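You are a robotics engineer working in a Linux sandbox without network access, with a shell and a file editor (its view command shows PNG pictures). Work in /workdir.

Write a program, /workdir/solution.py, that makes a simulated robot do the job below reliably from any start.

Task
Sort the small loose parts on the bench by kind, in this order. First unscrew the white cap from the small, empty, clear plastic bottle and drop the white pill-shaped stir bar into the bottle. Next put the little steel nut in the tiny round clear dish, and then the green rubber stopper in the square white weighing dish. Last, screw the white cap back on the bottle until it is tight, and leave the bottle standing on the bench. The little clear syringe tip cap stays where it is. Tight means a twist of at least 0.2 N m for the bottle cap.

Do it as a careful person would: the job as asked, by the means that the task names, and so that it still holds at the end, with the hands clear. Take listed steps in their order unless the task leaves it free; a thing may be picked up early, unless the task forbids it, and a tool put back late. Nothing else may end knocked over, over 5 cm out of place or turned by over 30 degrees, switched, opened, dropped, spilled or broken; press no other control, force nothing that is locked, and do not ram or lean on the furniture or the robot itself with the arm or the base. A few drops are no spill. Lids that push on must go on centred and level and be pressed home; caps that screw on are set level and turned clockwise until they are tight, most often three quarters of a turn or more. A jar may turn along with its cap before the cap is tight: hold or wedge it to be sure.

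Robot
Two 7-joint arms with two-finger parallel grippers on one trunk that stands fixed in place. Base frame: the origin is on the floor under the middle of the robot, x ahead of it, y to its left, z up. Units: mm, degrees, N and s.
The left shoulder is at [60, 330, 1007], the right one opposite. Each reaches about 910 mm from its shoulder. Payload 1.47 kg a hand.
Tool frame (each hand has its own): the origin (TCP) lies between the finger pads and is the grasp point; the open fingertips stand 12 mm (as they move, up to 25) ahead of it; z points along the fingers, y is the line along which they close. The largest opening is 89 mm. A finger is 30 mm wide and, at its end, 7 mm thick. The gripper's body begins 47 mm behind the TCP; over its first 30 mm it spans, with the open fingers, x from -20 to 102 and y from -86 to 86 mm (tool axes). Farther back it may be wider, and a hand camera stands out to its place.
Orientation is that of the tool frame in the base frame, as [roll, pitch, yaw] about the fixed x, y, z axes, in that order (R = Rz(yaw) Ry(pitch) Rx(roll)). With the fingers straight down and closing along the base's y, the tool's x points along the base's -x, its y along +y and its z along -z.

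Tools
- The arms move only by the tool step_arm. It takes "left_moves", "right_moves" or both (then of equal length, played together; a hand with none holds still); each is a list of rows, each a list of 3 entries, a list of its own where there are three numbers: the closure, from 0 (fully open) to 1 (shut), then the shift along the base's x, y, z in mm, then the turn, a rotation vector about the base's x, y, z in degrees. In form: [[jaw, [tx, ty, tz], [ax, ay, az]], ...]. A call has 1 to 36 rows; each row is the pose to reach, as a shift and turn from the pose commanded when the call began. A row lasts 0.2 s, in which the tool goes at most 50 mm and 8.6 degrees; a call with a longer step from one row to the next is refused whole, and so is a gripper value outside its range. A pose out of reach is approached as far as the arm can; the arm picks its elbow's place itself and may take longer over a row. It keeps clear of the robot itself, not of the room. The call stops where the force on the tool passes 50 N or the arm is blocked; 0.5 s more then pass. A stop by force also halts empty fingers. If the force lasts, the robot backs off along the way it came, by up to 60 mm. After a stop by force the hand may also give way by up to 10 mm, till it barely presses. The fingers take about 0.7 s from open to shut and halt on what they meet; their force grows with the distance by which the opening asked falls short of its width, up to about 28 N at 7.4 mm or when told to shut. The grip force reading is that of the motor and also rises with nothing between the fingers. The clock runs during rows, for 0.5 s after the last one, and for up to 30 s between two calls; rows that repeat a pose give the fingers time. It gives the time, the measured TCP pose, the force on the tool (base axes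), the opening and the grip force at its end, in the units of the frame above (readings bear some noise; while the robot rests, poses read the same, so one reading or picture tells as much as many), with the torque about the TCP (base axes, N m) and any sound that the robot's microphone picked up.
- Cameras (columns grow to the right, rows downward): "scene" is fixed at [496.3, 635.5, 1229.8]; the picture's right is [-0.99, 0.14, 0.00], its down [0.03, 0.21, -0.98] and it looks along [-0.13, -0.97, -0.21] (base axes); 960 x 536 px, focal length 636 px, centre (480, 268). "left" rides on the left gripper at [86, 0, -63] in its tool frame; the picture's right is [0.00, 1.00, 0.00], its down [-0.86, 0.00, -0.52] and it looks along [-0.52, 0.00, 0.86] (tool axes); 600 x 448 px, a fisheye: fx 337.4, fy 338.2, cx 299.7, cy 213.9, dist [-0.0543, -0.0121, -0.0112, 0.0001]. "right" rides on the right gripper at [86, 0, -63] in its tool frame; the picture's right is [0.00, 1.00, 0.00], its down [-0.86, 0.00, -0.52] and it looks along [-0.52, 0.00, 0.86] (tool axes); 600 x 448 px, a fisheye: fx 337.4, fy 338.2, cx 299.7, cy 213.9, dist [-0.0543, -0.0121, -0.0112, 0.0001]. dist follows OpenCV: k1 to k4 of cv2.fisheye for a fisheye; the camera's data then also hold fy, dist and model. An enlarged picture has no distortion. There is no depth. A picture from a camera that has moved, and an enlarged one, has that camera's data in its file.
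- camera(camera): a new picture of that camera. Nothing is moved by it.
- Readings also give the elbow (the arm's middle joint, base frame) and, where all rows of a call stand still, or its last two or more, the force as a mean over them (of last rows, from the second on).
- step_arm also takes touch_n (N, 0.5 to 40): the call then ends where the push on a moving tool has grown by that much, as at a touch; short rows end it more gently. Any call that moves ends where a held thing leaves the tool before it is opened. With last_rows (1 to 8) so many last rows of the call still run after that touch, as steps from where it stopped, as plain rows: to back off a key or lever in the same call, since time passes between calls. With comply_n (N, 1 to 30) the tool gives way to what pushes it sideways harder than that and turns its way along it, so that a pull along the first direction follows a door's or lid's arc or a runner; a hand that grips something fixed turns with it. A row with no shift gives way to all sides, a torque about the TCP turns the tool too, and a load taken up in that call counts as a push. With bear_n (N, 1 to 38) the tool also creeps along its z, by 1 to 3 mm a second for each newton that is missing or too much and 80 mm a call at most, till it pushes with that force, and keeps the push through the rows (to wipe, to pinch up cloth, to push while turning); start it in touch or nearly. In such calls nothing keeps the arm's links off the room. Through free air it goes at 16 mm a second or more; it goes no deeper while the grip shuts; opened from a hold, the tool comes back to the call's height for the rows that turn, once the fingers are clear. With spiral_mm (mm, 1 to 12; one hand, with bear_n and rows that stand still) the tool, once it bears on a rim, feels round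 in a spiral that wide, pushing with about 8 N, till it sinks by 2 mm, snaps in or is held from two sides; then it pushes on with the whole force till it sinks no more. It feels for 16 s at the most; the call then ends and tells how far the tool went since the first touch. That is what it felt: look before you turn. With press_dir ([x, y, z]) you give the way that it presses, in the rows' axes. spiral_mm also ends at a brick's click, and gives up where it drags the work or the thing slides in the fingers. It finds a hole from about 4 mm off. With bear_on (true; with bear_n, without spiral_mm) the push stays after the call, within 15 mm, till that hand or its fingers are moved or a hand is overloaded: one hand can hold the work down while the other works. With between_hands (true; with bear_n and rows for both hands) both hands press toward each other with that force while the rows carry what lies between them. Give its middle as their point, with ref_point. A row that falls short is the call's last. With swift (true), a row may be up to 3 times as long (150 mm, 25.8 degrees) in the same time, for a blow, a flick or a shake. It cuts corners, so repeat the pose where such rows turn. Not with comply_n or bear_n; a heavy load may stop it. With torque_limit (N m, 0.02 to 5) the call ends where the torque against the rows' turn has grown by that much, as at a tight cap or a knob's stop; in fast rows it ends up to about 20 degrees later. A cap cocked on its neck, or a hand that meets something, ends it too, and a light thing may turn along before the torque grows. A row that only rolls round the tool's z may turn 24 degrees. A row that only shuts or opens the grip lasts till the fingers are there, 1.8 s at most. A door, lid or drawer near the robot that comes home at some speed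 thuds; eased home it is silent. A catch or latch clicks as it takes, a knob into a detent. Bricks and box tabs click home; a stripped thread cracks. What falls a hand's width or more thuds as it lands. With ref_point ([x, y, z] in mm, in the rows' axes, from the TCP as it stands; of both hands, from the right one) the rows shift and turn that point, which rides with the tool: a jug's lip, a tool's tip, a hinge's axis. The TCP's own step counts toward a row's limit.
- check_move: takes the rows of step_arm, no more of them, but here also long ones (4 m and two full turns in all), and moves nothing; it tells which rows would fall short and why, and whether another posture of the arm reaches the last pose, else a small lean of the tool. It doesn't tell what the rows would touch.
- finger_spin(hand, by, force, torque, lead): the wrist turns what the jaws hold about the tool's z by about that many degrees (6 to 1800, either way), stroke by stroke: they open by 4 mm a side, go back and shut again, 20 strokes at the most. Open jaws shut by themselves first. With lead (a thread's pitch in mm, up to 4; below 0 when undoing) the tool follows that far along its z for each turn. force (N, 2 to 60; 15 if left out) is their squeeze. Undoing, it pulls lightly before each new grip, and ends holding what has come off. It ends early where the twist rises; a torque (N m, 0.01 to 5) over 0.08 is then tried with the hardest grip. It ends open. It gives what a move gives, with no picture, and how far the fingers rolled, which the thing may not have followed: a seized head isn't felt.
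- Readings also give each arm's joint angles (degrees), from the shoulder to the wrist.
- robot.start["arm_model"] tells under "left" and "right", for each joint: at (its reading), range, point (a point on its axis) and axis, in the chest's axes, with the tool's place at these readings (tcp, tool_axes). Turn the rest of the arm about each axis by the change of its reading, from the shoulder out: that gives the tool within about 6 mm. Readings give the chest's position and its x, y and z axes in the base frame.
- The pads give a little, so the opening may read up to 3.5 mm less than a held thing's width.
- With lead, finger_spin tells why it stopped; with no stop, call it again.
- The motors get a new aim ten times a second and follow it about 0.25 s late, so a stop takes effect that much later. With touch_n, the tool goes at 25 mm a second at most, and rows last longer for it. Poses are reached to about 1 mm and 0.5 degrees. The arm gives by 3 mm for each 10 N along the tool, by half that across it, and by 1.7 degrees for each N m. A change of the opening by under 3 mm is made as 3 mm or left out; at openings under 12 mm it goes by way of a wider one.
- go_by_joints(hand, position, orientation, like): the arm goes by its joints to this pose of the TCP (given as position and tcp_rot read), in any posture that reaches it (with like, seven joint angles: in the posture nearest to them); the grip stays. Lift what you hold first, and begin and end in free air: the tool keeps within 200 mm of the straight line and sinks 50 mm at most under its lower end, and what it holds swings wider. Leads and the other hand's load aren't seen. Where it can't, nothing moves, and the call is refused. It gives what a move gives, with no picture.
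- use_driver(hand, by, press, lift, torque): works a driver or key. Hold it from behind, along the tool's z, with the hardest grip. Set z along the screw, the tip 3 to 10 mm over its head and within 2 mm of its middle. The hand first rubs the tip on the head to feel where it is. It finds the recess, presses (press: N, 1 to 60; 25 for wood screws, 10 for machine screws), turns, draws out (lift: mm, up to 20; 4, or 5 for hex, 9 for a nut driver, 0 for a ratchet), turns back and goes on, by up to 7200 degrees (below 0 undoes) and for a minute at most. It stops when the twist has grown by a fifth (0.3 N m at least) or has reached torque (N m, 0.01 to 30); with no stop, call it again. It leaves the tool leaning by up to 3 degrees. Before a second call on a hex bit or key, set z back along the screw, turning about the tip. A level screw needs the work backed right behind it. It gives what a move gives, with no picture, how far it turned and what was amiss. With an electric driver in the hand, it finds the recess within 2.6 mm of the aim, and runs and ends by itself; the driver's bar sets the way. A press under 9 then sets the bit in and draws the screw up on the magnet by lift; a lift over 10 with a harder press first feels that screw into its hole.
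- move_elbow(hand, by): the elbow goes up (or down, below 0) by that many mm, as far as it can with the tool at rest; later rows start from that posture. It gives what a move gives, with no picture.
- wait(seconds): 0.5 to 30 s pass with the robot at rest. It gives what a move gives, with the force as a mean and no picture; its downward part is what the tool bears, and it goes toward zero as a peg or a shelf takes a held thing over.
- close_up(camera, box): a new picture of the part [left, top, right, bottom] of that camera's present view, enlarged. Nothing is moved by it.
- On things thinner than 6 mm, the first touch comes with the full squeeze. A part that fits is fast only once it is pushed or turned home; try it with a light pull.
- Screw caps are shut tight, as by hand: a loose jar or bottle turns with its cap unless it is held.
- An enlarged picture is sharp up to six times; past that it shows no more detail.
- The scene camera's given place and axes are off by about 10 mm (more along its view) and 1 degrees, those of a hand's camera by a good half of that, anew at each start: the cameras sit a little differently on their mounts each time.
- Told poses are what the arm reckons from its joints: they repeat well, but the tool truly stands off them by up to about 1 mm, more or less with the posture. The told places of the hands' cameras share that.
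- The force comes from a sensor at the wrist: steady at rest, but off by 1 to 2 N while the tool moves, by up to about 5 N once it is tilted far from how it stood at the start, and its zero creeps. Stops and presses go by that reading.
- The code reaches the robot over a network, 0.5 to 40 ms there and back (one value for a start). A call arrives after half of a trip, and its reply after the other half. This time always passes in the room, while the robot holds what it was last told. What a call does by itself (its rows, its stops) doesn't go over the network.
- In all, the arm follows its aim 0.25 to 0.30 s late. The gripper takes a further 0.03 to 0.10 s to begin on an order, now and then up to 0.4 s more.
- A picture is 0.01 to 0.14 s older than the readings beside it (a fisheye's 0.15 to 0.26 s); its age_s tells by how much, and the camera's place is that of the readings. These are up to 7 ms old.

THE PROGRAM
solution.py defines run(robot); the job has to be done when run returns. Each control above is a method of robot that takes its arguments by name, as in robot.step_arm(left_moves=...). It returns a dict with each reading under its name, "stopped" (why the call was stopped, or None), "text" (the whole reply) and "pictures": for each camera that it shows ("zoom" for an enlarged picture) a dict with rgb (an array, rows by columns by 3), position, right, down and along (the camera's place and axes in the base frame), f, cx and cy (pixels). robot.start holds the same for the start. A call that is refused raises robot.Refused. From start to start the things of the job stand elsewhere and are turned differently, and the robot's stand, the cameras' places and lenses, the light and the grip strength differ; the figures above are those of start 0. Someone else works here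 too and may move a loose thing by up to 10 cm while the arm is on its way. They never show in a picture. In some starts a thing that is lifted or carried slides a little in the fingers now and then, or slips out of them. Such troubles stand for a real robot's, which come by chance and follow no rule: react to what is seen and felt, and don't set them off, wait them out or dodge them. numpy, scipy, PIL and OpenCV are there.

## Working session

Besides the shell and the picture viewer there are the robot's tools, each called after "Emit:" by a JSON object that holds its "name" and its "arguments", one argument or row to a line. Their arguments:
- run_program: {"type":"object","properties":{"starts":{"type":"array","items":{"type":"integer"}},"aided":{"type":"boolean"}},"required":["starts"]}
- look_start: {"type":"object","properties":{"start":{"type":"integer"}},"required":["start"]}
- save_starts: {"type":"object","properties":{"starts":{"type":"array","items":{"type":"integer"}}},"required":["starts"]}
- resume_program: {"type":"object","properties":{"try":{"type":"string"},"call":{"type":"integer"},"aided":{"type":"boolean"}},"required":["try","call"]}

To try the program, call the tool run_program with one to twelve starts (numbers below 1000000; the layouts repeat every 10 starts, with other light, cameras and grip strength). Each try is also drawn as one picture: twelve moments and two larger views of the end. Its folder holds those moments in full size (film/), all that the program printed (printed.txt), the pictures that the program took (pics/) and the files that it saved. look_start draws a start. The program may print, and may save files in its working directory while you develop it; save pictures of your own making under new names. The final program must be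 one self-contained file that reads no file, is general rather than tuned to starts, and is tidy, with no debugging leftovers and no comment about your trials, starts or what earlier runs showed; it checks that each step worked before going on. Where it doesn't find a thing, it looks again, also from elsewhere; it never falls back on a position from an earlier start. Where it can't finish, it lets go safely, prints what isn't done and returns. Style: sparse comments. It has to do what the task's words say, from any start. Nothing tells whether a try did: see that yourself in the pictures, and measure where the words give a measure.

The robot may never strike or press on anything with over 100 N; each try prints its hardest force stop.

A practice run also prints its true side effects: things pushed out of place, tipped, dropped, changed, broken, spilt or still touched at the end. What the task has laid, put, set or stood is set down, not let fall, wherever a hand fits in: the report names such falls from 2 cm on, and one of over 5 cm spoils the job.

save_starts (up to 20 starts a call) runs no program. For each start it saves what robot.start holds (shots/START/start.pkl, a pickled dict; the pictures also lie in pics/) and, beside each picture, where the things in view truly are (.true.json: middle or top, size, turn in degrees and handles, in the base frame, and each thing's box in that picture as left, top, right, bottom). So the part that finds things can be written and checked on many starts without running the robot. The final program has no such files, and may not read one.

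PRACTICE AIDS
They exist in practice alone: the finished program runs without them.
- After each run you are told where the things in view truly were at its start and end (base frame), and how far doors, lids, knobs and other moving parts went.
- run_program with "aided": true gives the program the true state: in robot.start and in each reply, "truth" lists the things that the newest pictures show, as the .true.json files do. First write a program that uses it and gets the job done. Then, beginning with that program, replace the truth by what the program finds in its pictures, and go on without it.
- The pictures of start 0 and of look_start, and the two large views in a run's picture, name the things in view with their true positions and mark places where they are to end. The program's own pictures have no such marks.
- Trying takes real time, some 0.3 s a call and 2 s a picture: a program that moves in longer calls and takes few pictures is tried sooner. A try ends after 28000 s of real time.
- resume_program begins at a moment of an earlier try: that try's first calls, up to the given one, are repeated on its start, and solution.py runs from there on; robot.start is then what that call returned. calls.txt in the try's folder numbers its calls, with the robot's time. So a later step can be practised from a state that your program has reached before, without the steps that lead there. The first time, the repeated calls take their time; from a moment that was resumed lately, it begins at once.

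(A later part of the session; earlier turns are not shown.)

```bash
        level = np.degrees(np.arctan2(load.up[0], -load.up[2]))
        attitudes = product(range(0, 360, 10) if near is None else [near], [level, *PITCHES], range(-12, 13, 3))
        return self.best_pose(hand, xy, load.width + 14, ignore, attitudes, plans_for)

    def free_spot(self, near, hands, ignore=(), room=62):
        """Bare bench close to `near` that the hands reach from straight above."""
        places = Grid([self.clutter.front + 55, -450], [750, 450], 10.0).points().reshape(-1, 2)
        reach = np.max([np.linalg.norm(places - hand.shoulder[:2], axis=1) for hand in hands], axis=0)
        low, high = (self.room(np.column_stack([places, np.full(len(places), BENCH + h)]), ignore) for h in (4, 70))
        cost = 4 * np.maximum(0, room - low) + 3 * np.maximum(0, room + 23 - high) + 0.5 * np.linalg.norm(places - near, axis=1)
        return places[np.argmin(cost + 0.25 * reach + 1000 * (reach > 635))]

'''+s[s.index('    def hold_poses'):]
open('src/f_plan.py','w').write(s)
E
cat > src/g_job.py <<'E'


# The least score at which a sighting counts, and the height to look at.
SURE = {"capped": (0.36, 100), "bottle": (0.34, 95), "cap": (0.36, 15), "bar": (0.44, 4), "nut": (0.38, 4), "dish": (0.38, 5),
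        "tray": (0.54, 26), "stopper": (0.5, 20)}
# Heights of the floor and of the fingertips when letting go, and the radius that counts as inside.
TARGETS = {"dish": (1, 8.5, 17), "tray": (4, 8, 30), None: (0, 1, 0)}
FAR_LOOKS = [(520, 350, 300), (555, 210, 300), (520, 70, 300)]
NEAR_LOOKS = [(480, y, 210) for y in (440, 300, 160, 20)] + [(620, y, 210) for y in (20, 160, 300, 440)]
HOLD_JOINTS = {True: (50, 30, 12, 105, -125, 55, 140), False: (30, 36, -12, 104, 140, 61, -150)}
UPRIGHT_JOINTS = (20, -15, 0, 105, 0, 90, -90)
CAP_GRIP = BENCH + 122
STROKE = 60
TIGHT = 0.33


class Job:
    def __init__(self, robot):
        self.robot, state = robot, dict(robot.start)
        self.hands = self.left, self.right = [Hand(robot, state, name) for name in ("left", "right")]
        self.bench, self.leads = Bench(), {}
        self.things = self.bench.things
        self.heading = None  # of the left hand while it lies sideways for the bottle
        self.view = None

    # Looking

    def sweep(self, looks, calibrate=False):
        """Both cameras look straight down on the bench, each from several places."""
        views, fingers = [], {hand: [] for hand in self.hands}
        for x, y, height in looks:
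            goals = {hand: Pose(np.array([x, y - 420.0 * (hand is self.right), BENCH + height]), attitude(0, (25, 0))) for hand in self.hands}
            play({hand: hand.path(goal) + [goal] * 4 for hand, goal in goals.items()})
            for hand in self.hands:
                views.append(hand.picture(hand.centre - [0, 0.055 * hand.focal], 0.47 * hand.focal))
                if calibrate:
                    fingers[hand].append(hand.picture(hand.centre + [0, 0.1 * hand.focal], 0.6 * hand.focal))
        if calibrate:
            for hand in self.hands:
                hand.camera_offset += camera_offset(fingers[hand])
        return views

    def survey(self):
        play({hand: hand.path(Pose(np.array([380.0, 380.0 * hand.side, 1220]), hand.aim.axes), hand.home) for hand in self.hands})
        views = self.sweep(FAR_LOOKS, calibrate=True)
        clutter = Clutter(views)
        for kind in ("capped", "bar", "nut", "dish", "stopper", "tray"):
            self.leads[kind] = leads_in(views, kind, clutter.front, tumbled=False)
            if self.leads[kind] and self.leads[kind][0].score > SURE[kind][0] / 2:
                self.things[kind] = self.leads[kind].pop(0)
                clutter.forget(self.things[kind].xy, BULK[kind][0][0] * 1.3 + 10)
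        self.bench.clutter = clutter

    def sight(self, hand, kind, half, around=None):
        """Looks for the thing near where it should be; returns how far from there it is, or None."""
        expected = self.things[kind].xy if around is None else around
        (least, height), clutter = SURE[kind], self.bench.clutter
        half += BULK[kind][0][0]
        self.view = hand.look(at(expected, BENCH + height), half)

        def merit(seen):
            likely = apart(seen.xy, expected) < 8 and kind in self.things
            return seen.score + 0.08 * likely - 0.15 * clutter.stands_at(seen.xy) - (seen.xy[0] < clutter.front - 8)

        best = max(sightings(self.view, expected, half + 20, np.clip(half / 220, 0.4, 0.6), kind), key=merit, default=None)
        if best is None or merit(best) < least:
            return None
        self.things[kind] = best
        return apart(best.xy, expected)

    def watch(self, hand, xy, height, swing=0):
        """Brings the camera itself straight over the place, as nearly as the arm reaches."""
        azimuth = hand.outward(xy) + swing
        axes = attitude(azimuth, 25 * unit(azimuth))
        pose = Pose(at(xy, BENCH + height) - axes @ CAMERA_PLACE, axes)
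        while not hand.reaches(pose):
            pose = Pose(pose.position - at(10 * unit(hand.outward(xy)), 0), axes)
        self.travel(hand, pose)

    def spot(self, kind, xy, height, half, swing=0):
        """Looks down on the place with the hand that is busy anyway, or else the nearer one."""
        hand = min(self.hands, key=lambda hand: apart(xy, hand.shoulder) - 300 * bool(hand.load) + 60 * hand.parked)
        self.watch(hand, xy, height, swing)
        return self.sight(hand, kind, half, xy) is not None

    def search(self, kind):
        """Looks from higher up and from other sides, then at the other likely places, then over the whole bench."""
        self.let_go_of_bottle()
        last = self.things.pop(kind, None)
        if last and any(self.spot(kind, last.xy, *look) for look in ((280, 60), (340, 190), (280, 150, 100), (280, 150, -100))):
            return
        for looks in (None, FAR_LOOKS, NEAR_LOOKS):
            if looks:
                self.withdraw()
                self.leads[kind] = leads_in(self.sweep(looks), kind, self.bench.clutter.front)
            while self.leads.get(kind):
                if self.spot(kind, self.leads[kind].pop(0).xy, 280, 60):
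                    return
        raise Failed(f"the {kind} is nowhere to be seen")

    def locate(self, kind):
        if kind not in self.things or not self.things[kind].score:
            self.search(kind)

    # Moving

    def route(self, hand, goal):
        """Up, across and down again; higher where the left hand's camera stands in the way."""
        height = TRAVEL + 45 * (self.heading is not None)
        ends = [end for end in (hand.aim, goal) if tips_of(end)[2] < BENCH + height - 5]
        return [hand.hover(tips_of(end), height, azimuth_and_lean(end.axes)[0]) for end in ends] + [goal]

    def park(self, hand):
        if not hand.parked:
            hand.move(*self.route(hand, hand.home))

    def withdraw(self):
        self.let_go_of_bottle()
        for hand in self.hands:
            self.park(hand)

    def travel(self, hand, pose, **options):
        if hand is self.left:
            self.let_go_of_bottle()
            self.park(self.right)
        elif self.heading is None:
            self.park(self.left)
        hand.move(*self.route(hand, pose), pose, **options)

    def approach(self, hand, kind, plan, gap=None):
        """Comes down to just over the planned pose, looking twice on the way; returns that pose, corrected."""
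        steady = 0
        for _ in range(5):
            cost, pose = plan(None)
            if cost > 0.8 and self.heading is not None:
                self.let_go_of_bottle()
                continue
            if pose is None:
                raise Retry(f"the {kind} is out of the {hand.name} hand's reach")
            azimuth, before = azimuth_and_lean(pose.axes)[0], self.things[kind]
            self.travel(hand, hand.hover(before.xy, TRAVEL, azimuth), gap=gap)
            moved = self.sight(hand, kind, 110)
            if moved is None:
                self.search(kind)
            if moved is None or moved > 12:
                raise Retry(f"the {kind} has moved")
            if self.things[kind].pose != before.pose and not steady or not (pose := plan(azimuth).pose):
                steady += 1
                continue
            hand.move(raised(pose, 50), step=30)
            moved, steady = self.sight(hand, kind, 30), steady + 1
            if (steady > 1 if moved is None else moved < 8) and (pose := plan(azimuth).pose):
                return pose
        raise Retry(f"no steady sight of the {kind}")

    def pick(self, hand, kind):
        pose = self.approach(hand, kind, partial(self.bench.grasp, hand, kind), GRIPS[kind, self.things[kind].pose].opening)
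        seen = self.things[kind]
        grip = GRIPS[kind, seen.pose]
        hand.move(raised(pose, 35), gap=grip.opening)
        if grip.tips:
            hand.move(pose, touch_n=3)
        else:
            hand.feel(raised(pose, -4), touch_n=2)
            if hand.aim.position[2] > pose.position[2] + 3:
                raise Retry(f"the fingers landed on something beside the {kind}")
            if abs(pose.axes[2, 1]) > 0.03:
                hand.feel(raised(hand.aim, 1), gap=grip.widths[1] + 3, settle=2)
                hand.feel(raised(hand.aim, -6), touch_n=2)
            hand.move(raised(hand.aim, 0.4))
        hand.set_gap(0)
        if not grip.widths[0] < hand.gap < grip.widths[1]:
            raise Retry(f"the fingers missed the {kind}")
        position, axes = hand.aim
        middle = axes.T @ (at(seen.xy, BENCH + grip.middle) - position) * [1, 0, 1]
        up = at(unit(hand.azimuth), 0) if grip.flips else UP
        under = 27 - grip.middle + 3.5 * (seen.pose == "inverted") if grip.flips else grip.middle
        hand.load = Load(kind, hand.gap, middle, axes.T @ up, axes.T @ at(unit(seen.turn), 0), under)
        del self.things[kind]

    def set_down(self, hand, target, xy=None):
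        """Lowers the load into a dish or onto the bench, and lets go."""
        load, (floor, tips, _) = hand.load, TARGETS[target]

        def plan(near):
            return self.bench.release(hand, self.things[target].xy if target else xy, floor, tips, [target], near)

        if target:
            pose = self.approach(hand, target, plan)
        elif pose := plan(None).pose:
            self.travel(hand, raised(pose, 70))
        else:
            raise Retry(f"no room for the {load.kind}")
        hand.move(raised(pose, 18), step=30)
        hand.feel(raised(pose, max(-4, least_height(pose.axes, load.width + 9, tips) - pose.position[2])), touch_n=2)
        if hand.aim.position[2] > pose.position[2] + 12:
            raise Retry(f"something is in the way of the {load.kind}")
        self.things[load.kind] = Sighting(1, (hand.aim.position + hand.aim.axes @ load.middle)[:2], hand.azimuth, RESTS[load.kind])
        hand.set_gap(max(load.width + 9, 20))
        hand.move(raised(hand.aim, 12), raised(hand.aim, 65), step=12)

    def recover(self):
        """Opens and lifts the hands after a mishap, and notes where a lost load may lie."""
        for hand in (self.right, self.left):
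            if hand.dropped:
                self.things[hand.load.kind] = Sighting(0, tips_of(hand.aim)[:2])
                hand.load = None
            if hand is self.left and self.heading is not None:
                continue
            if not hand.load and hand.jaw == 1:
                hand.set_gap(max(hand.gap + 9, 24))
            if tips_of(hand.aim)[2] < BENCH + TRAVEL - 5:
                hand.feel(raised(hand.aim, 30), hand.hover(tips_of(hand.aim), TRAVEL, hand.azimuth), step=25)

    def attempt(self, step, tries=8):
        for number in range(tries):
            try:
                if number:
                    self.recover()
                return step()
            except (Retry, self.robot.Refused) as mishap:
                print(f"{mishap}; trying again")
        raise Failed("too many tries")

    # The parts

    def carrier(self, kind, target):
        """The hand that holds the thing already, or else the one best placed to fetch it."""
        for hand in self.hands:
            if hand.load and hand.load.kind == kind:
                return hand
        self.locate(kind)
        hand = min(self.hands, key=lambda hand: self.bench.grasp(hand, kind).cost + self.strain(hand, kind, target))
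        self.pick(hand, kind)
        return hand

    def strain(self, hand, kind, target):
        """How hard it is for the hand to bring the thing to the target; from 2 on it cannot."""
        if kind == "cap":
            return 3.0 * (hand is self.left)
        distance = apart(self.things[target].xy, hand.shoulder)
        return 2.0 if distance > (830 if target == "bottle" else 775) else max(0, distance - 620) / 400

    def fetch(self, kind, target):
        """Returns a hand that holds the thing as the target needs it, by way of the bench if it has to change hands or be righted."""
        self.locate(target)
        for _ in range(6):
            hand = self.carrier(kind, target)
            if self.strain(hand, kind, target) < 2 and (kind != "cap" or hand.load.up[2] < -0.999):
                return hand
            self.let_go_of_bottle()
            self.set_down(hand, None, self.bench.free_spot(tips_of(hand.aim)[:2], {hand, self.right} if kind == "cap" else self.hands))
        raise Failed(f"the {kind} cannot be brought to the {target}")

    def put(self, kind, target):
        def inside():
            return kind in self.things and apart(self.things[kind].xy, self.things[target].xy) < TARGETS[target][2]

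        self.locate(target)
        if not any(hand.load for hand in self.hands):
            self.locate(kind)
        if inside():
            return
        hand = self.fetch(kind, target)
        self.set_down(hand, target)
        if self.sight(hand, kind, 45) is None:
            self.search(kind)
        if not inside():
            raise Retry(f"the {kind} is not in the {target}")

    def drop_bar(self):
        hand = self.fetch("bar", "bottle")
        self.watch(hand, self.things["bottle"].xy, 280)
        moved = self.sight(hand, "bottle", 50)
        if moved is None:
            self.search("bottle")
        if moved is None or moved > 12:
            raise Retry("the bottle has moved")
        xy, watching, empty = self.things["bottle"].xy, hand.aim, self.view
        along = hand.load.along * -np.sign(hand.load.along[0])
        heading = hand.outward(xy)
        axes = attitude(heading, np.clip(65 - np.degrees(np.arcsin(along[2])), 45, 80) * unit(heading))
        in_neck = Pose(at(xy, BENCH + RIM + 0.5) - axes @ (hand.load.middle + 8 * along), axes)
        hand.move(raised(in_neck, 45), raised(in_neck, 16))
        hand.feel(in_neck, touch_n=2)
        if hand.aim.position[2] > in_neck.position[2] + 4:
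            raise Retry("the bar met the rim")
        hand.set_gap(22)
        hand.move(raised(hand.aim, 50), watching)
        if has_changed(empty, hand.look(at(xy, BENCH + SURE["bottle"][1]), 50 + BULK["bottle"][0][0]), xy):
            return
        if self.spot("bar", xy, 340, 190) and apart(self.things["bar"].xy, xy) > 33:
            raise Retry("the bar fell beside the bottle")
        self.things.pop("bar", None)

    # The cap

    def hold_bottle(self, kind):
        """The left hand comes down beside the bottle, lying nearly flat, and grips its body."""
        left = self.left
        if self.bench.lane:
            return
        self.let_go_of_bottle()
        self.locate(kind)
        self.travel(left, left.hover((tips_of(left.aim)[:2] + [400, 150]) / 2, 230, -60), gap=FULL_GAP)
        for pose in self.bench.hold_poses(left, self.right, kind):
            heading = azimuth_and_lean(pose.axes)[0]
            with suppress(self.robot.Refused):
                left.change_posture(raised(pose, 190), HOLD_JOINTS[wrap(heading - left.outward(pose.position)) > 0])
                self.heading = heading
                break
        else:
            raise Failed("the left hand cannot get at the bottle")
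        left.move(raised(pose, 125))
        moved = self.sight(left, kind, 40)
        if moved is None:
            expected = self.things[kind].xy
            self.search(kind)
            raise Retry("the bottle has moved")
        if moved > 12:
            raise Retry("the bottle has moved")
        xy = self.things[kind].xy
        left.move(raised(hold_pose(xy, heading), 100))
        left.move(hold_pose(xy, heading), touch_n=5)
        left.set_gap(0)
        if not 55 < left.gap < 64:
            raise Retry("the left hand missed the bottle")
        if not self.right.reaches(Pose(at(xy, CAP_GRIP + 30), attitude(0))):
            xy = self.bench.free_spot(xy, [self.right], [kind], 70)
            left.move(raised(left.aim, 45), raised(hold_pose(xy, heading), 45), step=20)
            left.feel(raised(hold_pose(xy, heading), -3), touch_n=2)
            self.things[kind] = Sighting(1, xy)
        self.bench.lane = [(xy - back * unit(heading), radius, height)
                           for back, radius, height in ((40, 80, 75), (70, 30, 185), (110, 60, 120), (190, 55, 140), (270, 55, 160), (350, 60, 220))]

    def let_go_of_bottle(self):
        if self.heading is not None:
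            self.park(self.right)
            self.bench.lane = []
            self.left.set_gap(FULL_GAP)
            self.left.feel(Pose(at(self.left.aim.position, BENCH + 244), self.left.aim.axes), step=30)
            self.left.change_posture(Pose(np.array([400.0, 200, 1170]), attitude(-90)), UPRIGHT_JOINTS)
            self.heading = None

    def over_bottle(self, kind, azimuth, gap=None):
        """Brings the right hand over the held bottle; returns the bottle's axis."""
        held = self.things[kind]
        self.travel(self.right, self.right.hover(held.xy, TRAVEL + 15 * (kind == "bottle"), azimuth), gap=gap)
        moved = self.sight(self.right, kind, 12)
        if moved is None or moved > 7:
            self.things[kind] = held
        return self.things[kind].xy

    def regrip(self, xy, height, azimuth):
        right = self.right
        right.set_gap(44)
        right.move(Pose(at(xy, height), right.aim.axes), Pose(at(xy, height), attitude(azimuth)))
        right.set_gap(0)
        if not 30 < right.gap < 35:
            raise Retry("the fingers missed the cap")

    def take_cap_off(self):
        right = self.right
        self.hold_bottle("capped")
        first, last = self.heading - STROKE / 2, self.heading + STROKE / 2
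        xy = self.over_bottle("capped", first, 48)
        right.move(Pose(at(xy, CAP_GRIP), attitude(first)), touch_n=4)
        for stroke in range(14):
            height = CAP_GRIP + 0.5 * min(stroke, 6)
            self.regrip(xy, height, first)
            right.move(Pose(at(xy, height + 0.5), attitude(last)))
            if stroke >= 5 and stroke % 2 and not right.feel(raised(right.aim, 24), touch_n=4) and right.gap > 30:
                self.things["bottle"] = self.things.pop("capped", None) or self.things["bottle"]
                right.load = Load("cap", right.gap, np.array([0, 0, CAP_GRIP - BENCH - 105]), -UP, np.array([1.0, 0, 0]), 14)
                return
        raise Failed("the cap does not come off")

    def unscrew(self):
        if "bottle" not in self.things:
            self.take_cap_off()
        if self.right.load:
            self.set_down(self.right, None, self.bench.free_spot(self.things["bottle"].xy, [self.right]))
        self.let_go_of_bottle()
        self.locate("cap")

    def seat_cap(self):
        """Sets the cap on the neck; returns the place of their axis."""
        right = self.right
        self.hold_bottle("bottle")
        self.fetch("cap", "bottle")
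        self.hold_bottle("bottle")
        axes, load = attitude(self.heading + STROKE / 2), right.load
        xy = self.over_bottle("bottle", self.heading + STROKE / 2) - (axes @ load.middle)[:2]
        seated = Pose(at(xy, BENCH + 94.5 + load.under + load.middle[2]), axes)
        right.move(raised(seated, 28), step=20)
        right.feel(raised(seated, -3), touch_n=3)
        if right.aim.position[2] > seated.position[2] + 9:
            right.feel(right.aim, settle=2, bear_n=6, spiral_mm=5)
        if right.aim.position[2] > seated.position[2] + 9:
            raise Retry("the cap does not sit on the neck")
        self.things["capped"] = self.things.pop("bottle")
        return (right.aim.position + axes @ load.middle)[:2]

    def tighten(self, last):
        """Turns on in small steps as far as this grip goes; tells whether the cap is tight."""
        right, slack = self.right, self.right.twist
        while wrap(right.azimuth - last) > 1:
            right.move(Pose(right.aim.position, attitude(right.azimuth - 2)), settle=1)
            if right.twist - slack > TIGHT:
                return True
        return False

    def screw_on(self):
        right = self.right
        if "capped" in self.things:
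            self.take_cap_off()
        xy = self.seat_cap()
        first, last = self.heading + STROKE / 2, self.heading - STROKE / 2
        turned, snug, tight = 0, False, False
        while not tight:
            if turned > 700:
                raise Retry("the thread does not take")
            self.regrip(xy, CAP_GRIP + max(0, 2.5 - turned / 120), first)
            if snug:
                tight = self.tighten(last)
            else:
                snug = bool(right.feel(Pose(right.aim.position, attitude(last)), bear_n=4, torque_limit=0.15))
            turned += wrap(first - right.azimuth)
        if turned < 150:
            raise Retry("the cap is cocked")
        right.set_gap(50)
        right.move(raised(right.aim, 30))
        self.let_go_of_bottle()
        if not self.spot("capped", self.things["capped"].xy, 300, 40):
            self.search("capped")

    def let_go_safely(self):
        for hand in self.hands:
            def unload(hand=hand):
                if hand.load:
                    self.set_down(hand, None, self.bench.free_spot(tips_of(hand.aim)[:2], [hand]))

            with suppress(Failed):
                self.attempt(unload, 3)
        with suppress(Failed):
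            self.attempt(self.withdraw, 3)

    def run(self):
        steps = [("look over the bench", self.survey),
                 ("unscrew the cap", self.unscrew),
                 ("drop the stir bar into the bottle", self.drop_bar),
                 ("put the nut in the clear dish", partial(self.put, "nut", "dish")),
                 ("put the stopper in the weighing dish", partial(self.put, "stopper", "tray")),
                 ("screw the cap back on", self.screw_on)]
        try:
            while steps:
                self.attempt(steps[0][1])
                steps.pop(0)
        except Failed as reason:
            print(f"Stopped, as {reason}. Not done: {'; '.join(words for words, _ in steps)}.")
            with suppress(Retry, self.robot.Refused):
                self.recover()
        self.let_go_safely()


def run(robot):
    Job(robot).run()
E
python3 - <<'E'
def sub(p,*pairs):
    s=open(p).read()
    for a,b in pairs:
        assert s.count(a)==1,(p,a,s.count(a)); s=s.replace(a,b)
    open(p,'w').write(s)
import os; os.chdir('/workdir')
sub('src/g_job.py',('''            expected = self.things[kind].xy
            self.search(kind)
            raise Retry("the bottle has moved")
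        if moved > 12:
''','''            self.search(kind)
        if moved is None or moved > 12:
'''),('FAR_LOOKS = ','RESTS = {"bar": "lying", "nut": "upright", "stopper": "upright", "cap": "upright"}\nFAR_LOOKS = '))
sub('src/b_hand.py',('''    def outward(self''','''    @property
    def parked(self):
        return apart(self.aim.position, self.home.position) < 5

    @property
    def dropped(self):
        return bool(self.load) and self.gap < 0.5 * self.load.width

    def outward(self'''),('if hand.load and hand.gap < 0.6 * hand.load.width:','if hand.dropped:'))
sub('src/d_find.py',('''def sightings(view, grid, kind, tumbled=True):
    """The places of the grid where the thing fits the picture best, in its usual pose or in any."""
''','''def sightings(view, centre, half, step, kind, tumbled=True):
    """The places in a square where the thing fits the picture best, in its usual pose or in any."""
    grid = Grid.around(centre, half, 1.6 * step if kind == "tray" else step)
'''),('''def agreed(sighted):
    """Joins the sightings of several pictures; a place counts by its two best."""
    rest, joined = sorted(sighted, key=lambda s: -s.score), []
''','''def leads_in(views, kind, front, tumbled=True):
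    """The likeliest places behind the bench's front edge; a place counts by its two best pictures."""
    sighted = [s for view in views for s in sightings(view, view.eye, 250, 0.7, kind, tumbled) if s.xy[0] > front - 8]
    rest, joined = sorted(sighted, key=lambda s: -s.score), []
'''),('''    return sorted(joined, key=lambda s: -s.score)
''','''    return sorted(joined, key=lambda s: -s.score)[:4]


def has_changed(before, after, xy):
    """Whether something new lies on the floor of the bottle at that place."""
    grid = Grid.around(xy, 32, 0.4)
    old, new = (cv2.GaussianBlur(view.flatten(grid, 8)[0].mean(2) / view.bench_colour().mean(), (0, 0), 1) for view in (before, after))
    change = np.maximum(new - ndimage.maximum_filter(old, 7), ndimage.minimum_filter(old, 7) - new)
    floor = np.linalg.norm(grid.points() - xy, axis=2) < 30
    return (change[floor] > 0.03).sum() * grid.step ** 2 > 20
'''))
s=open('src/z_debug.py').read()
s=s.replace("if name == 'sight': exp","if name == 'sight': exp").replace("if n == 'close_up':\n                p =","if n == 'wait': pass\n            elif n == 'close_up':\n                p =")
s=s.replace("'right_cap', 'tighten')","'take_cap_off', 'seat_cap', 'tighten', 'let_go_safely')").replace("robot.state = self.state","robot.state = self.left.state")
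open('src/z_debug.py','w').write(s)
s=open('lv.py').read()
s=s.replace("if k in SHAPES and marks:","if k and k!='stopper' and marks:").replace("for h,(p,n),w in SHAPES[k].outlines:\n                q=p[::25]","ps=d['seen'][3] if d.get('res') is not None else 'lying' if k=='bar' else 'upright'; ray=at(xy,900)-v.eye\n            for h,f,w in SHAPES[k,ps].outlines:\n                p=f(complex(*ray[:2])/ray[2]/np.exp(1j*np.radians(a)))[0]; q=p[::25]")
open('lv.py','w').write(s)
s=open('t5.py').read()
s=s.replace("st=float(np.clip(half/220,.3,.6))","st=float(np.clip(half/220,.4,.6))").replace("F=sightings(v,Grid.around(d['exp'],half+20,st*(1.6 if kind=='tray' else 1)),kind)","F=sightings(v,d['exp'],half+20,st,kind)")
s=s[:s.index("            print(r")]+"""            print(r[:3],r[9:],i,d['half'],'|',' '.join(f'{s.pose[:3]} {s.score:.2f} {(s.xy-t).round(1)}' for s in T[:2]) or 'MISS','|',f'{O[0].pose[:3]} {O[0].score:.2f} {O[0].xy.round()}' if O else '')
"""
open('t5.py','w').write(s)
E
./build.sh dev; python3 t5.py nut '014_start109' '014_start10[12]'; python3 t5.py bar '013_start[07]' '014_start10[169]' | awk '$3<16'; python3 t5.py dish '014_start10[148]' | head -8
```

```text
1213 solution.py
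014 101 12 110 | upr 0.63 [1.2 1.3] lyi 0.52 [0.7 1.8] | lyi 0.25 [586. 235.]
014 101 13 30 | lyi 0.65 [-2.   3.7] upr 0.63 [0.  1.3] | 
014 101 16 45 | lyi 0.59 [0.2 1.5] upr 0.58 [1.8 1.9] | 
014 102 12 110 | upr 0.61 [0.6 0.5] lyi 0.47 [ 1.2 -0. ] | 
014 102 13 30 | upr 0.57 [ 0.6 -0.3] lyi 0.52 [ 1.8 -1.5] | 
014 102 16 45 | upr 0.39 [0.4 2.2] lyi 0.33 [ 0.8 -0.2] | 
014 109 12 110 | upr 0.66 [-0.9  1.2] lyi 0.60 [-1.5  1.7] | lyi 0.26 [592. 401.]
014 109 13 30 | lyi 0.67 [-4.1  2. ] upr 0.64 [-1.7  0.4] | 
014 109 14 110 | lyi 0.61 [ 0.2 -1.6] upr 0.34 [-0.9 -0.6] | upr 0.33 [540. 176.]
014 109 15 190 | lyi 0.65 [ 1.  -0.2] upr 0.26 [ 0.4 -0.2] | lyi 0.33 [401. 211.]
014 109 16 190 | lyi 0.44 [-0.8  1. ] upr 0.24 [-3.8 -1.4] | lyi 0.42 [586. 400.]
014 109 17 190 | lyi 0.71 [-0.2 -1.4] upr 0.26 [-0.2 -1.4] | upr 0.35 [539. 176.]
014 109 18 60 | lyi 0.43 [ 0.3 -0.9] upr 0.21 [2.7 1.1] | lyi 0.30 [619. 217.]
014 109 25 60 | lyi 0.37 [ 1.  -0.7] upr 0.26 [ 0.6 -0.3] | lyi 0.21 [511. 101.]
014 109 26 60 | lyi 0.45 [ 0.5 -0.9] upr 0.21 [2.9 0.7] | lyi 0.35 [620. 217.]
014 109 43 60 | lyi 0.38 [ 0.8 -1.3] upr 0.25 [ 0.4 -0.9] | lyi 0.22 [511. 100.]
014 109 44 60 | lyi 0.43 [3.3 0.8] upr 0.21 [2.9 1.2] | lyi 0.31 [622. 215.]
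014 109 45 60 | MISS | upr 0.29 [752.  13.]
014 109 46 60 | MISS | upr 0.20 [744.   2.]
013 0 8 110 | lyi 0.56 [-4.4 -1.9] | lyi 0.37 [ 502. -142.]
013 0 9 30 | lyi 0.46 [-0.5  0.9] | lyi 0.36 [572. -65.]
013 0 10 110 | lyi 0.54 [-1.5 -1.2] | lyi 0.33 [657.   8.]
013 0 11 30 | lyi 0.48 [-0.3  0.4] | lyi 0.32 [572. -62.]
013 0 13 130 | MISS | lyi 0.40 [ 477. -163.]
013 7 8 110 | lyi 0.64 [-1.8 -4.1] | lyi 0.28 [670.  89.]
013 7 9 30 | lyi 0.69 [-2.7 -3.1] | lyi 0.35 [555. 134.]
014 101 8 110 | lyi 0.66 [-1.8  0.1] | lyi 0.33 [400. 305.]
014 101 9 30 | lyi 0.72 [-0.9 -0.8] | lyi 0.36 [503. 135.]
014 101 11 130 | MISS | lyi 0.38 [ 507. -198.]
014 106 8 110 | lyi 0.59 [ 4.  -0.5] | lyi 0.30 [781.  83.]
014 106 9 30 | lyi 0.60 [ 1.4 -2.1] | lyi 0.30 [693.  64.]
014 106 10 110 | lyi 0.68 [ 3.1 -0.2] | lyi 0.30 [779.  95.]
014 106 11 30 | lyi 0.59 [1.3 0.1] | lyi 0.28 [612.  67.]
014 106 12 110 | lyi 0.46 [2.6 1.5] | lyi 0.28 [572. -49.]
014 106 13 110 | lyi 0.51 [ 2.8 -0.5] | lyi 0.33 [592. 126.]
014 106 14 30 | lyi 0.65 [ 1.2 -1.1] | lyi 0.40 [763.  82.]
014 106 15 110 | lyi 0.56 [2.4 0.1] | lyi 0.36 [590. 127.]
014 109 8 110 | lyi 0.52 [ 1.3 -2.7] | lyi 0.30 [695. -96.]
014 109 9 30 | lyi 0.52 [ 0.8 -0.4] | lyi 0.33 [624. -36.]
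014 109 11 130 | MISS | lyi 0.34 [ 459. -382.]
014 101 14 110 | upr 0.65 [-1.   1.3] | upr 0.28 [ 505. -322.]
014 101 15 30 | upr 0.37 [-2.2  0.1] | upr 0.18 [ 467. -229.]
014 104 14 110 | upr 0.60 [5.7 5.5] | upr 0.26 [699. -39.]
014 104 15 30 | upr 0.45 [5.3 3.1] | upr 0.19 [631.  38.]
014 108 14 110 | upr 0.55 [-1.   0.9] | upr 0.18 [741.  27.]
014 108 15 30 | upr 0.20 [-1.   2.5] | upr 0.18 [585.  39.]
014 108 16 110 | upr 0.56 [-1.2  1.3] | upr 0.18 [644. 117.]
014 108 17 30 | upr 0.19 [-1.2  1.7] | upr 0.18 [585.  39.]
```

```bash
cd /workdir && ls && wc -l src/*.py && cat build.sh && cat src/a_head.py src/b_hand.py
```

```text
base0.py
build.sh
dg.py
ds.py
geo.py
k2.py
kin.py
lv.py
mont.py
pics
runs
shots
solution.py
src
src_v1
start0
t1.py
t2.py
t3.py
t4.py
t5.py
t6.py
t7.py
t8.py
tr.py
v
   74 src/a_head.py
  136 src/b_hand.py
  106 src/c_view.py
  171 src/d_find.py
   58 src/e_map.py
  136 src/f_plan.py
  466 src/g_job.py
   73 src/x_mech.py
   33 src/x_recap.py
   16 src/x_survey.py
   66 src/z_debug.py
 1335 total
#!/bin/bash
cd /workdir; cat src/{a_head,b_hand,c_view,d_find,e_map,f_plan,g_job}.py > solution.py
[ "$1" = dev ] && cat src/z_debug.py >> solution.py
python3 -c "exec(open('solution.py').read())"; wc -l solution.py
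"""Sorts the loose parts on the bench: stir bar into the bottle, nut and stopper into their dishes."""
from collections import namedtuple
from contextlib import suppress
from functools import partial
from itertools import product

import cv2
import numpy as np
from scipy import ndimage
from scipy.spatial.transform import Rotation

BENCH = 900.0
TRAVEL = 160.0  # fingertips over the bench between places
TIP = 25.0
FULL_GAP = 89.0
RIM = 109.0
WRIST_BACK, WRIST_REACH = 205.0, 695.0
CAMERA_PLACE = np.array([86.0, 0.0, -63.0])
CAMERA_AXES = np.column_stack([[0, 1, 0], [-0.8559, 0, -0.5171], [-0.5171, 0, 0.8559]])
UP = np.array([0.0, 0.0, 1.0])

Pose = namedtuple("Pose", "position axes")


class Retry(Exception):
    """A step went wrong and can be begun again."""


class Failed(Exception):
    """The job cannot be finished."""


def unit(degrees):
    return np.array([np.cos(np.radians(degrees)), np.sin(np.radians(degrees))])


def bearing(v):
    return float(np.degrees(np.arctan2(v[1], v[0])))


def wrap(degrees, period=360.0):
    return (degrees + period / 2) % period - period / 2


def apart(a, b):
    return float(np.linalg.norm(np.asarray(a)[:2] - np.asarray(b)[:2]))


def at(xy, z):
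    return np.array([xy[0], xy[1], z], float)


def turn(rotvec):
    return Rotation.from_rotvec(rotvec, degrees=True).as_matrix()


def attitude(azimuth, lean=(0.0, 0.0)):
    """Tool axes with the camera towards `azimuth` and the fingers swung from straight down by `lean` (degrees, in x and y)."""
    x = at(unit(azimuth), 0)
    return turn([lean[1], -lean[0], 0]) @ np.column_stack([x, np.cross(-UP, x), -UP])


def azimuth_and_lean(axes):
    z = axes[:, 2]
    lean = unit(bearing(z)) * np.degrees(np.arctan2(np.hypot(z[0], z[1]), -z[2]))
    return bearing(turn([-lean[1], lean[0], 0]) @ axes[:, 0]), lean


def raised(pose, by):
    return Pose(pose.position + by * UP, pose.axes)


def tips_of(pose):
    return pose.position + TIP * pose.axes[:, 2]


class Hand:
    """One arm with its camera, moved in absolute poses."""

    def __init__(self, robot, state, name):
        self.robot, self.state, self.name = robot, state, name
        self.side = 1 if name == "left" else -1
        self.shoulder = np.array([60.0, 330.0 * self.side, 1007.0])
        self.home = Pose(np.array([380.0, 400, 1150] if name == "left" else [330.0, -500, 1180]), attitude(-90 * self.side))
        lens = robot.start["pictures"][name]
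        self.focal, self.centre, self.size = lens["f"], np.array([lens["cx"], lens["cy"]]), np.array(lens["rgb"].shape[1::-1])
        self.camera_offset = np.zeros(3)
        self.jaw = 1 - self.gap / FULL_GAP
        self.load = None
        self.aim = self.pose

    def read(self, key):
        return self.state[f"{self.name}_{key}"]

    @property
    def pose(self):
        return Pose(np.array(self.read("position"), float), Rotation.from_euler("xyz", self.read("tcp_rot"), degrees=True).as_matrix())

    @property
    def azimuth(self):
        return azimuth_and_lean(self.aim.axes)[0]

    @property
    def gap(self):
        return self.read("finger_gap")

    @property
    def twist(self):
        return self.read("torque")[2]

    @property
    def parked(self):
        return apart(self.aim.position, self.home.position) < 5

    @property
    def dropped(self):
        return bool(self.load) and self.gap < 0.5 * self.load.width

    def outward(self, xy):
        return bearing(np.asarray(xy)[:2] - self.shoulder[:2])

    def reaches(self, pose):
        return np.linalg.norm(pose.position - WRIST_BACK * pose.axes[:, 2] - self.shoulder) <= WRIST_REACH

    def hover(self, xy, height, azimuth):
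        """The fingertips over a place, leaning no more than the reach demands."""
        for lean in range(0, 62, 2):
            axes = attitude(azimuth, lean * unit(self.outward(xy)))
            pose = Pose(at(xy, BENCH + height) - TIP * axes[:, 2], axes)
            if self.reaches(pose):
                break
        return pose

    def path(self, *poses, step=45.0):
        """Straight moves through the poses; the wrist turns the way that keeps it off its stop."""
        start, (az0, lean0) = self.aim.position, azimuth_and_lean(self.aim.axes)
        wound = self.side * self.read("joint angles")[6]
        wound += wrap(az0 - self.outward(start) - wound)
        rows = []
        for end, axes in poses:
            az1, lean1 = azimuth_and_lean(axes)
            spin = wrap(az1 - az0)
            after = wound + spin - wrap(self.outward(end) - self.outward(start))
            if abs(spin) > 10:
                spin, after = spin + wrap(after) - after, wrap(after)
            shift, swing = np.linalg.norm(end - start), np.linalg.norm(lean1 - lean0)
            rolls_only = shift < 0.01 and np.linalg.norm([lean0, lean1]) < 0.01
            n = int(np.ceil(max(1, shift / step, (abs(spin) + swing) / (20.0 if rolls_only else 8.2))))
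            rows += [Pose(start + (end - start) * k, attitude(az0 + spin * k, lean0 + (lean1 - lean0) * k)) for k in np.arange(1, n + 1) / n]
            start, az0, lean0, wound = end, az1, lean1, after
        return rows

    def rows(self, poses):
        return [[float(self.jaw), (p - self.aim.position).tolist(), Rotation.from_matrix(r @ self.aim.axes.T).as_rotvec(degrees=True).tolist()]
                for p, r in poses]

    def feel(self, *poses, gap=None, step=45.0, settle=0, **options):
        """Moves; returns why it was stopped, or None."""
        if gap is not None:
            self.jaw = 1 - gap / FULL_GAP
        rows = self.path(*poses, step=step)
        return play({self: rows + rows[-1:] * settle}, **options)

    def move(self, *poses, **options):
        if self.feel(*poses, **options):
            raise Retry(f"the {self.name} hand met something")
        if np.linalg.norm(self.pose.position - poses[-1].position) > 6:
            raise Retry(f"the {self.name} hand fell short")

    def set_gap(self, gap):
        if gap:
            self.load = None
        self.feel(self.aim, gap=gap, settle=1)

    def change_posture(self, pose, like):
        orientation = Rotation.from_matrix(pose.axes).as_euler("xyz", degrees=True).tolist()
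        self.state.update(self.robot.go_by_joints(hand=self.name, position=pose.position.tolist(), orientation=orientation, like=list(like)))
        self.aim = self.pose

    def picture(self, centre, half):
        half = min(half, self.size.min() / 2)
        centre = np.clip(centre, half, self.size - half)
        reply = self.robot.close_up(camera=self.name, box=[int(v) for v in (*(centre - half), *(centre + half))])
        return View(reply["pictures"]["zoom"], self.gap, self.camera_offset)

    def look(self, point, half):
        """An enlarged picture that shows `half` mm to each side of the point."""
        ray = CAMERA_AXES.T @ (self.aim.axes.T @ (point - self.aim.position) - CAMERA_PLACE - self.camera_offset)
        angle = np.arctan2(np.hypot(ray[0], ray[1]), ray[2])
        self.robot.wait(seconds=0.5)  # pictures are older than the readings
        return self.picture(self.centre + self.focal * angle * unit(bearing(ray)), self.focal * np.arctan2(half, np.linalg.norm(ray)))


def play(paths, **options):
    """Runs the hands' paths side by side; returns why they were stopped, or None."""
    length = max(len(p) for p in paths.values())
    paths = {hand: p + p[-1:] * (length - len(p)) for hand, p in paths.items()}
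    for part in np.array_split(np.arange(length), int(np.ceil(length / 30))):
        moves = {f"{hand.name}_moves": hand.rows([p[k] for k in part]) for hand, p in paths.items()}
        reply = next(iter(paths)).robot.step_arm(**moves, **options)
        for hand, p in paths.items():
            hand.state.update(reply)
            as_asked = not reply["stopped"] and "bear_n" not in options and np.linalg.norm(p[part[-1]].position - hand.pose.position) < 4
            hand.aim = p[part[-1]] if as_asked else hand.pose
        for hand in paths:
            if hand.dropped:
                raise Retry(f"the {hand.load.kind} slipped out")
        if reply["stopped"]:
            return reply["stopped"]
    return None
```

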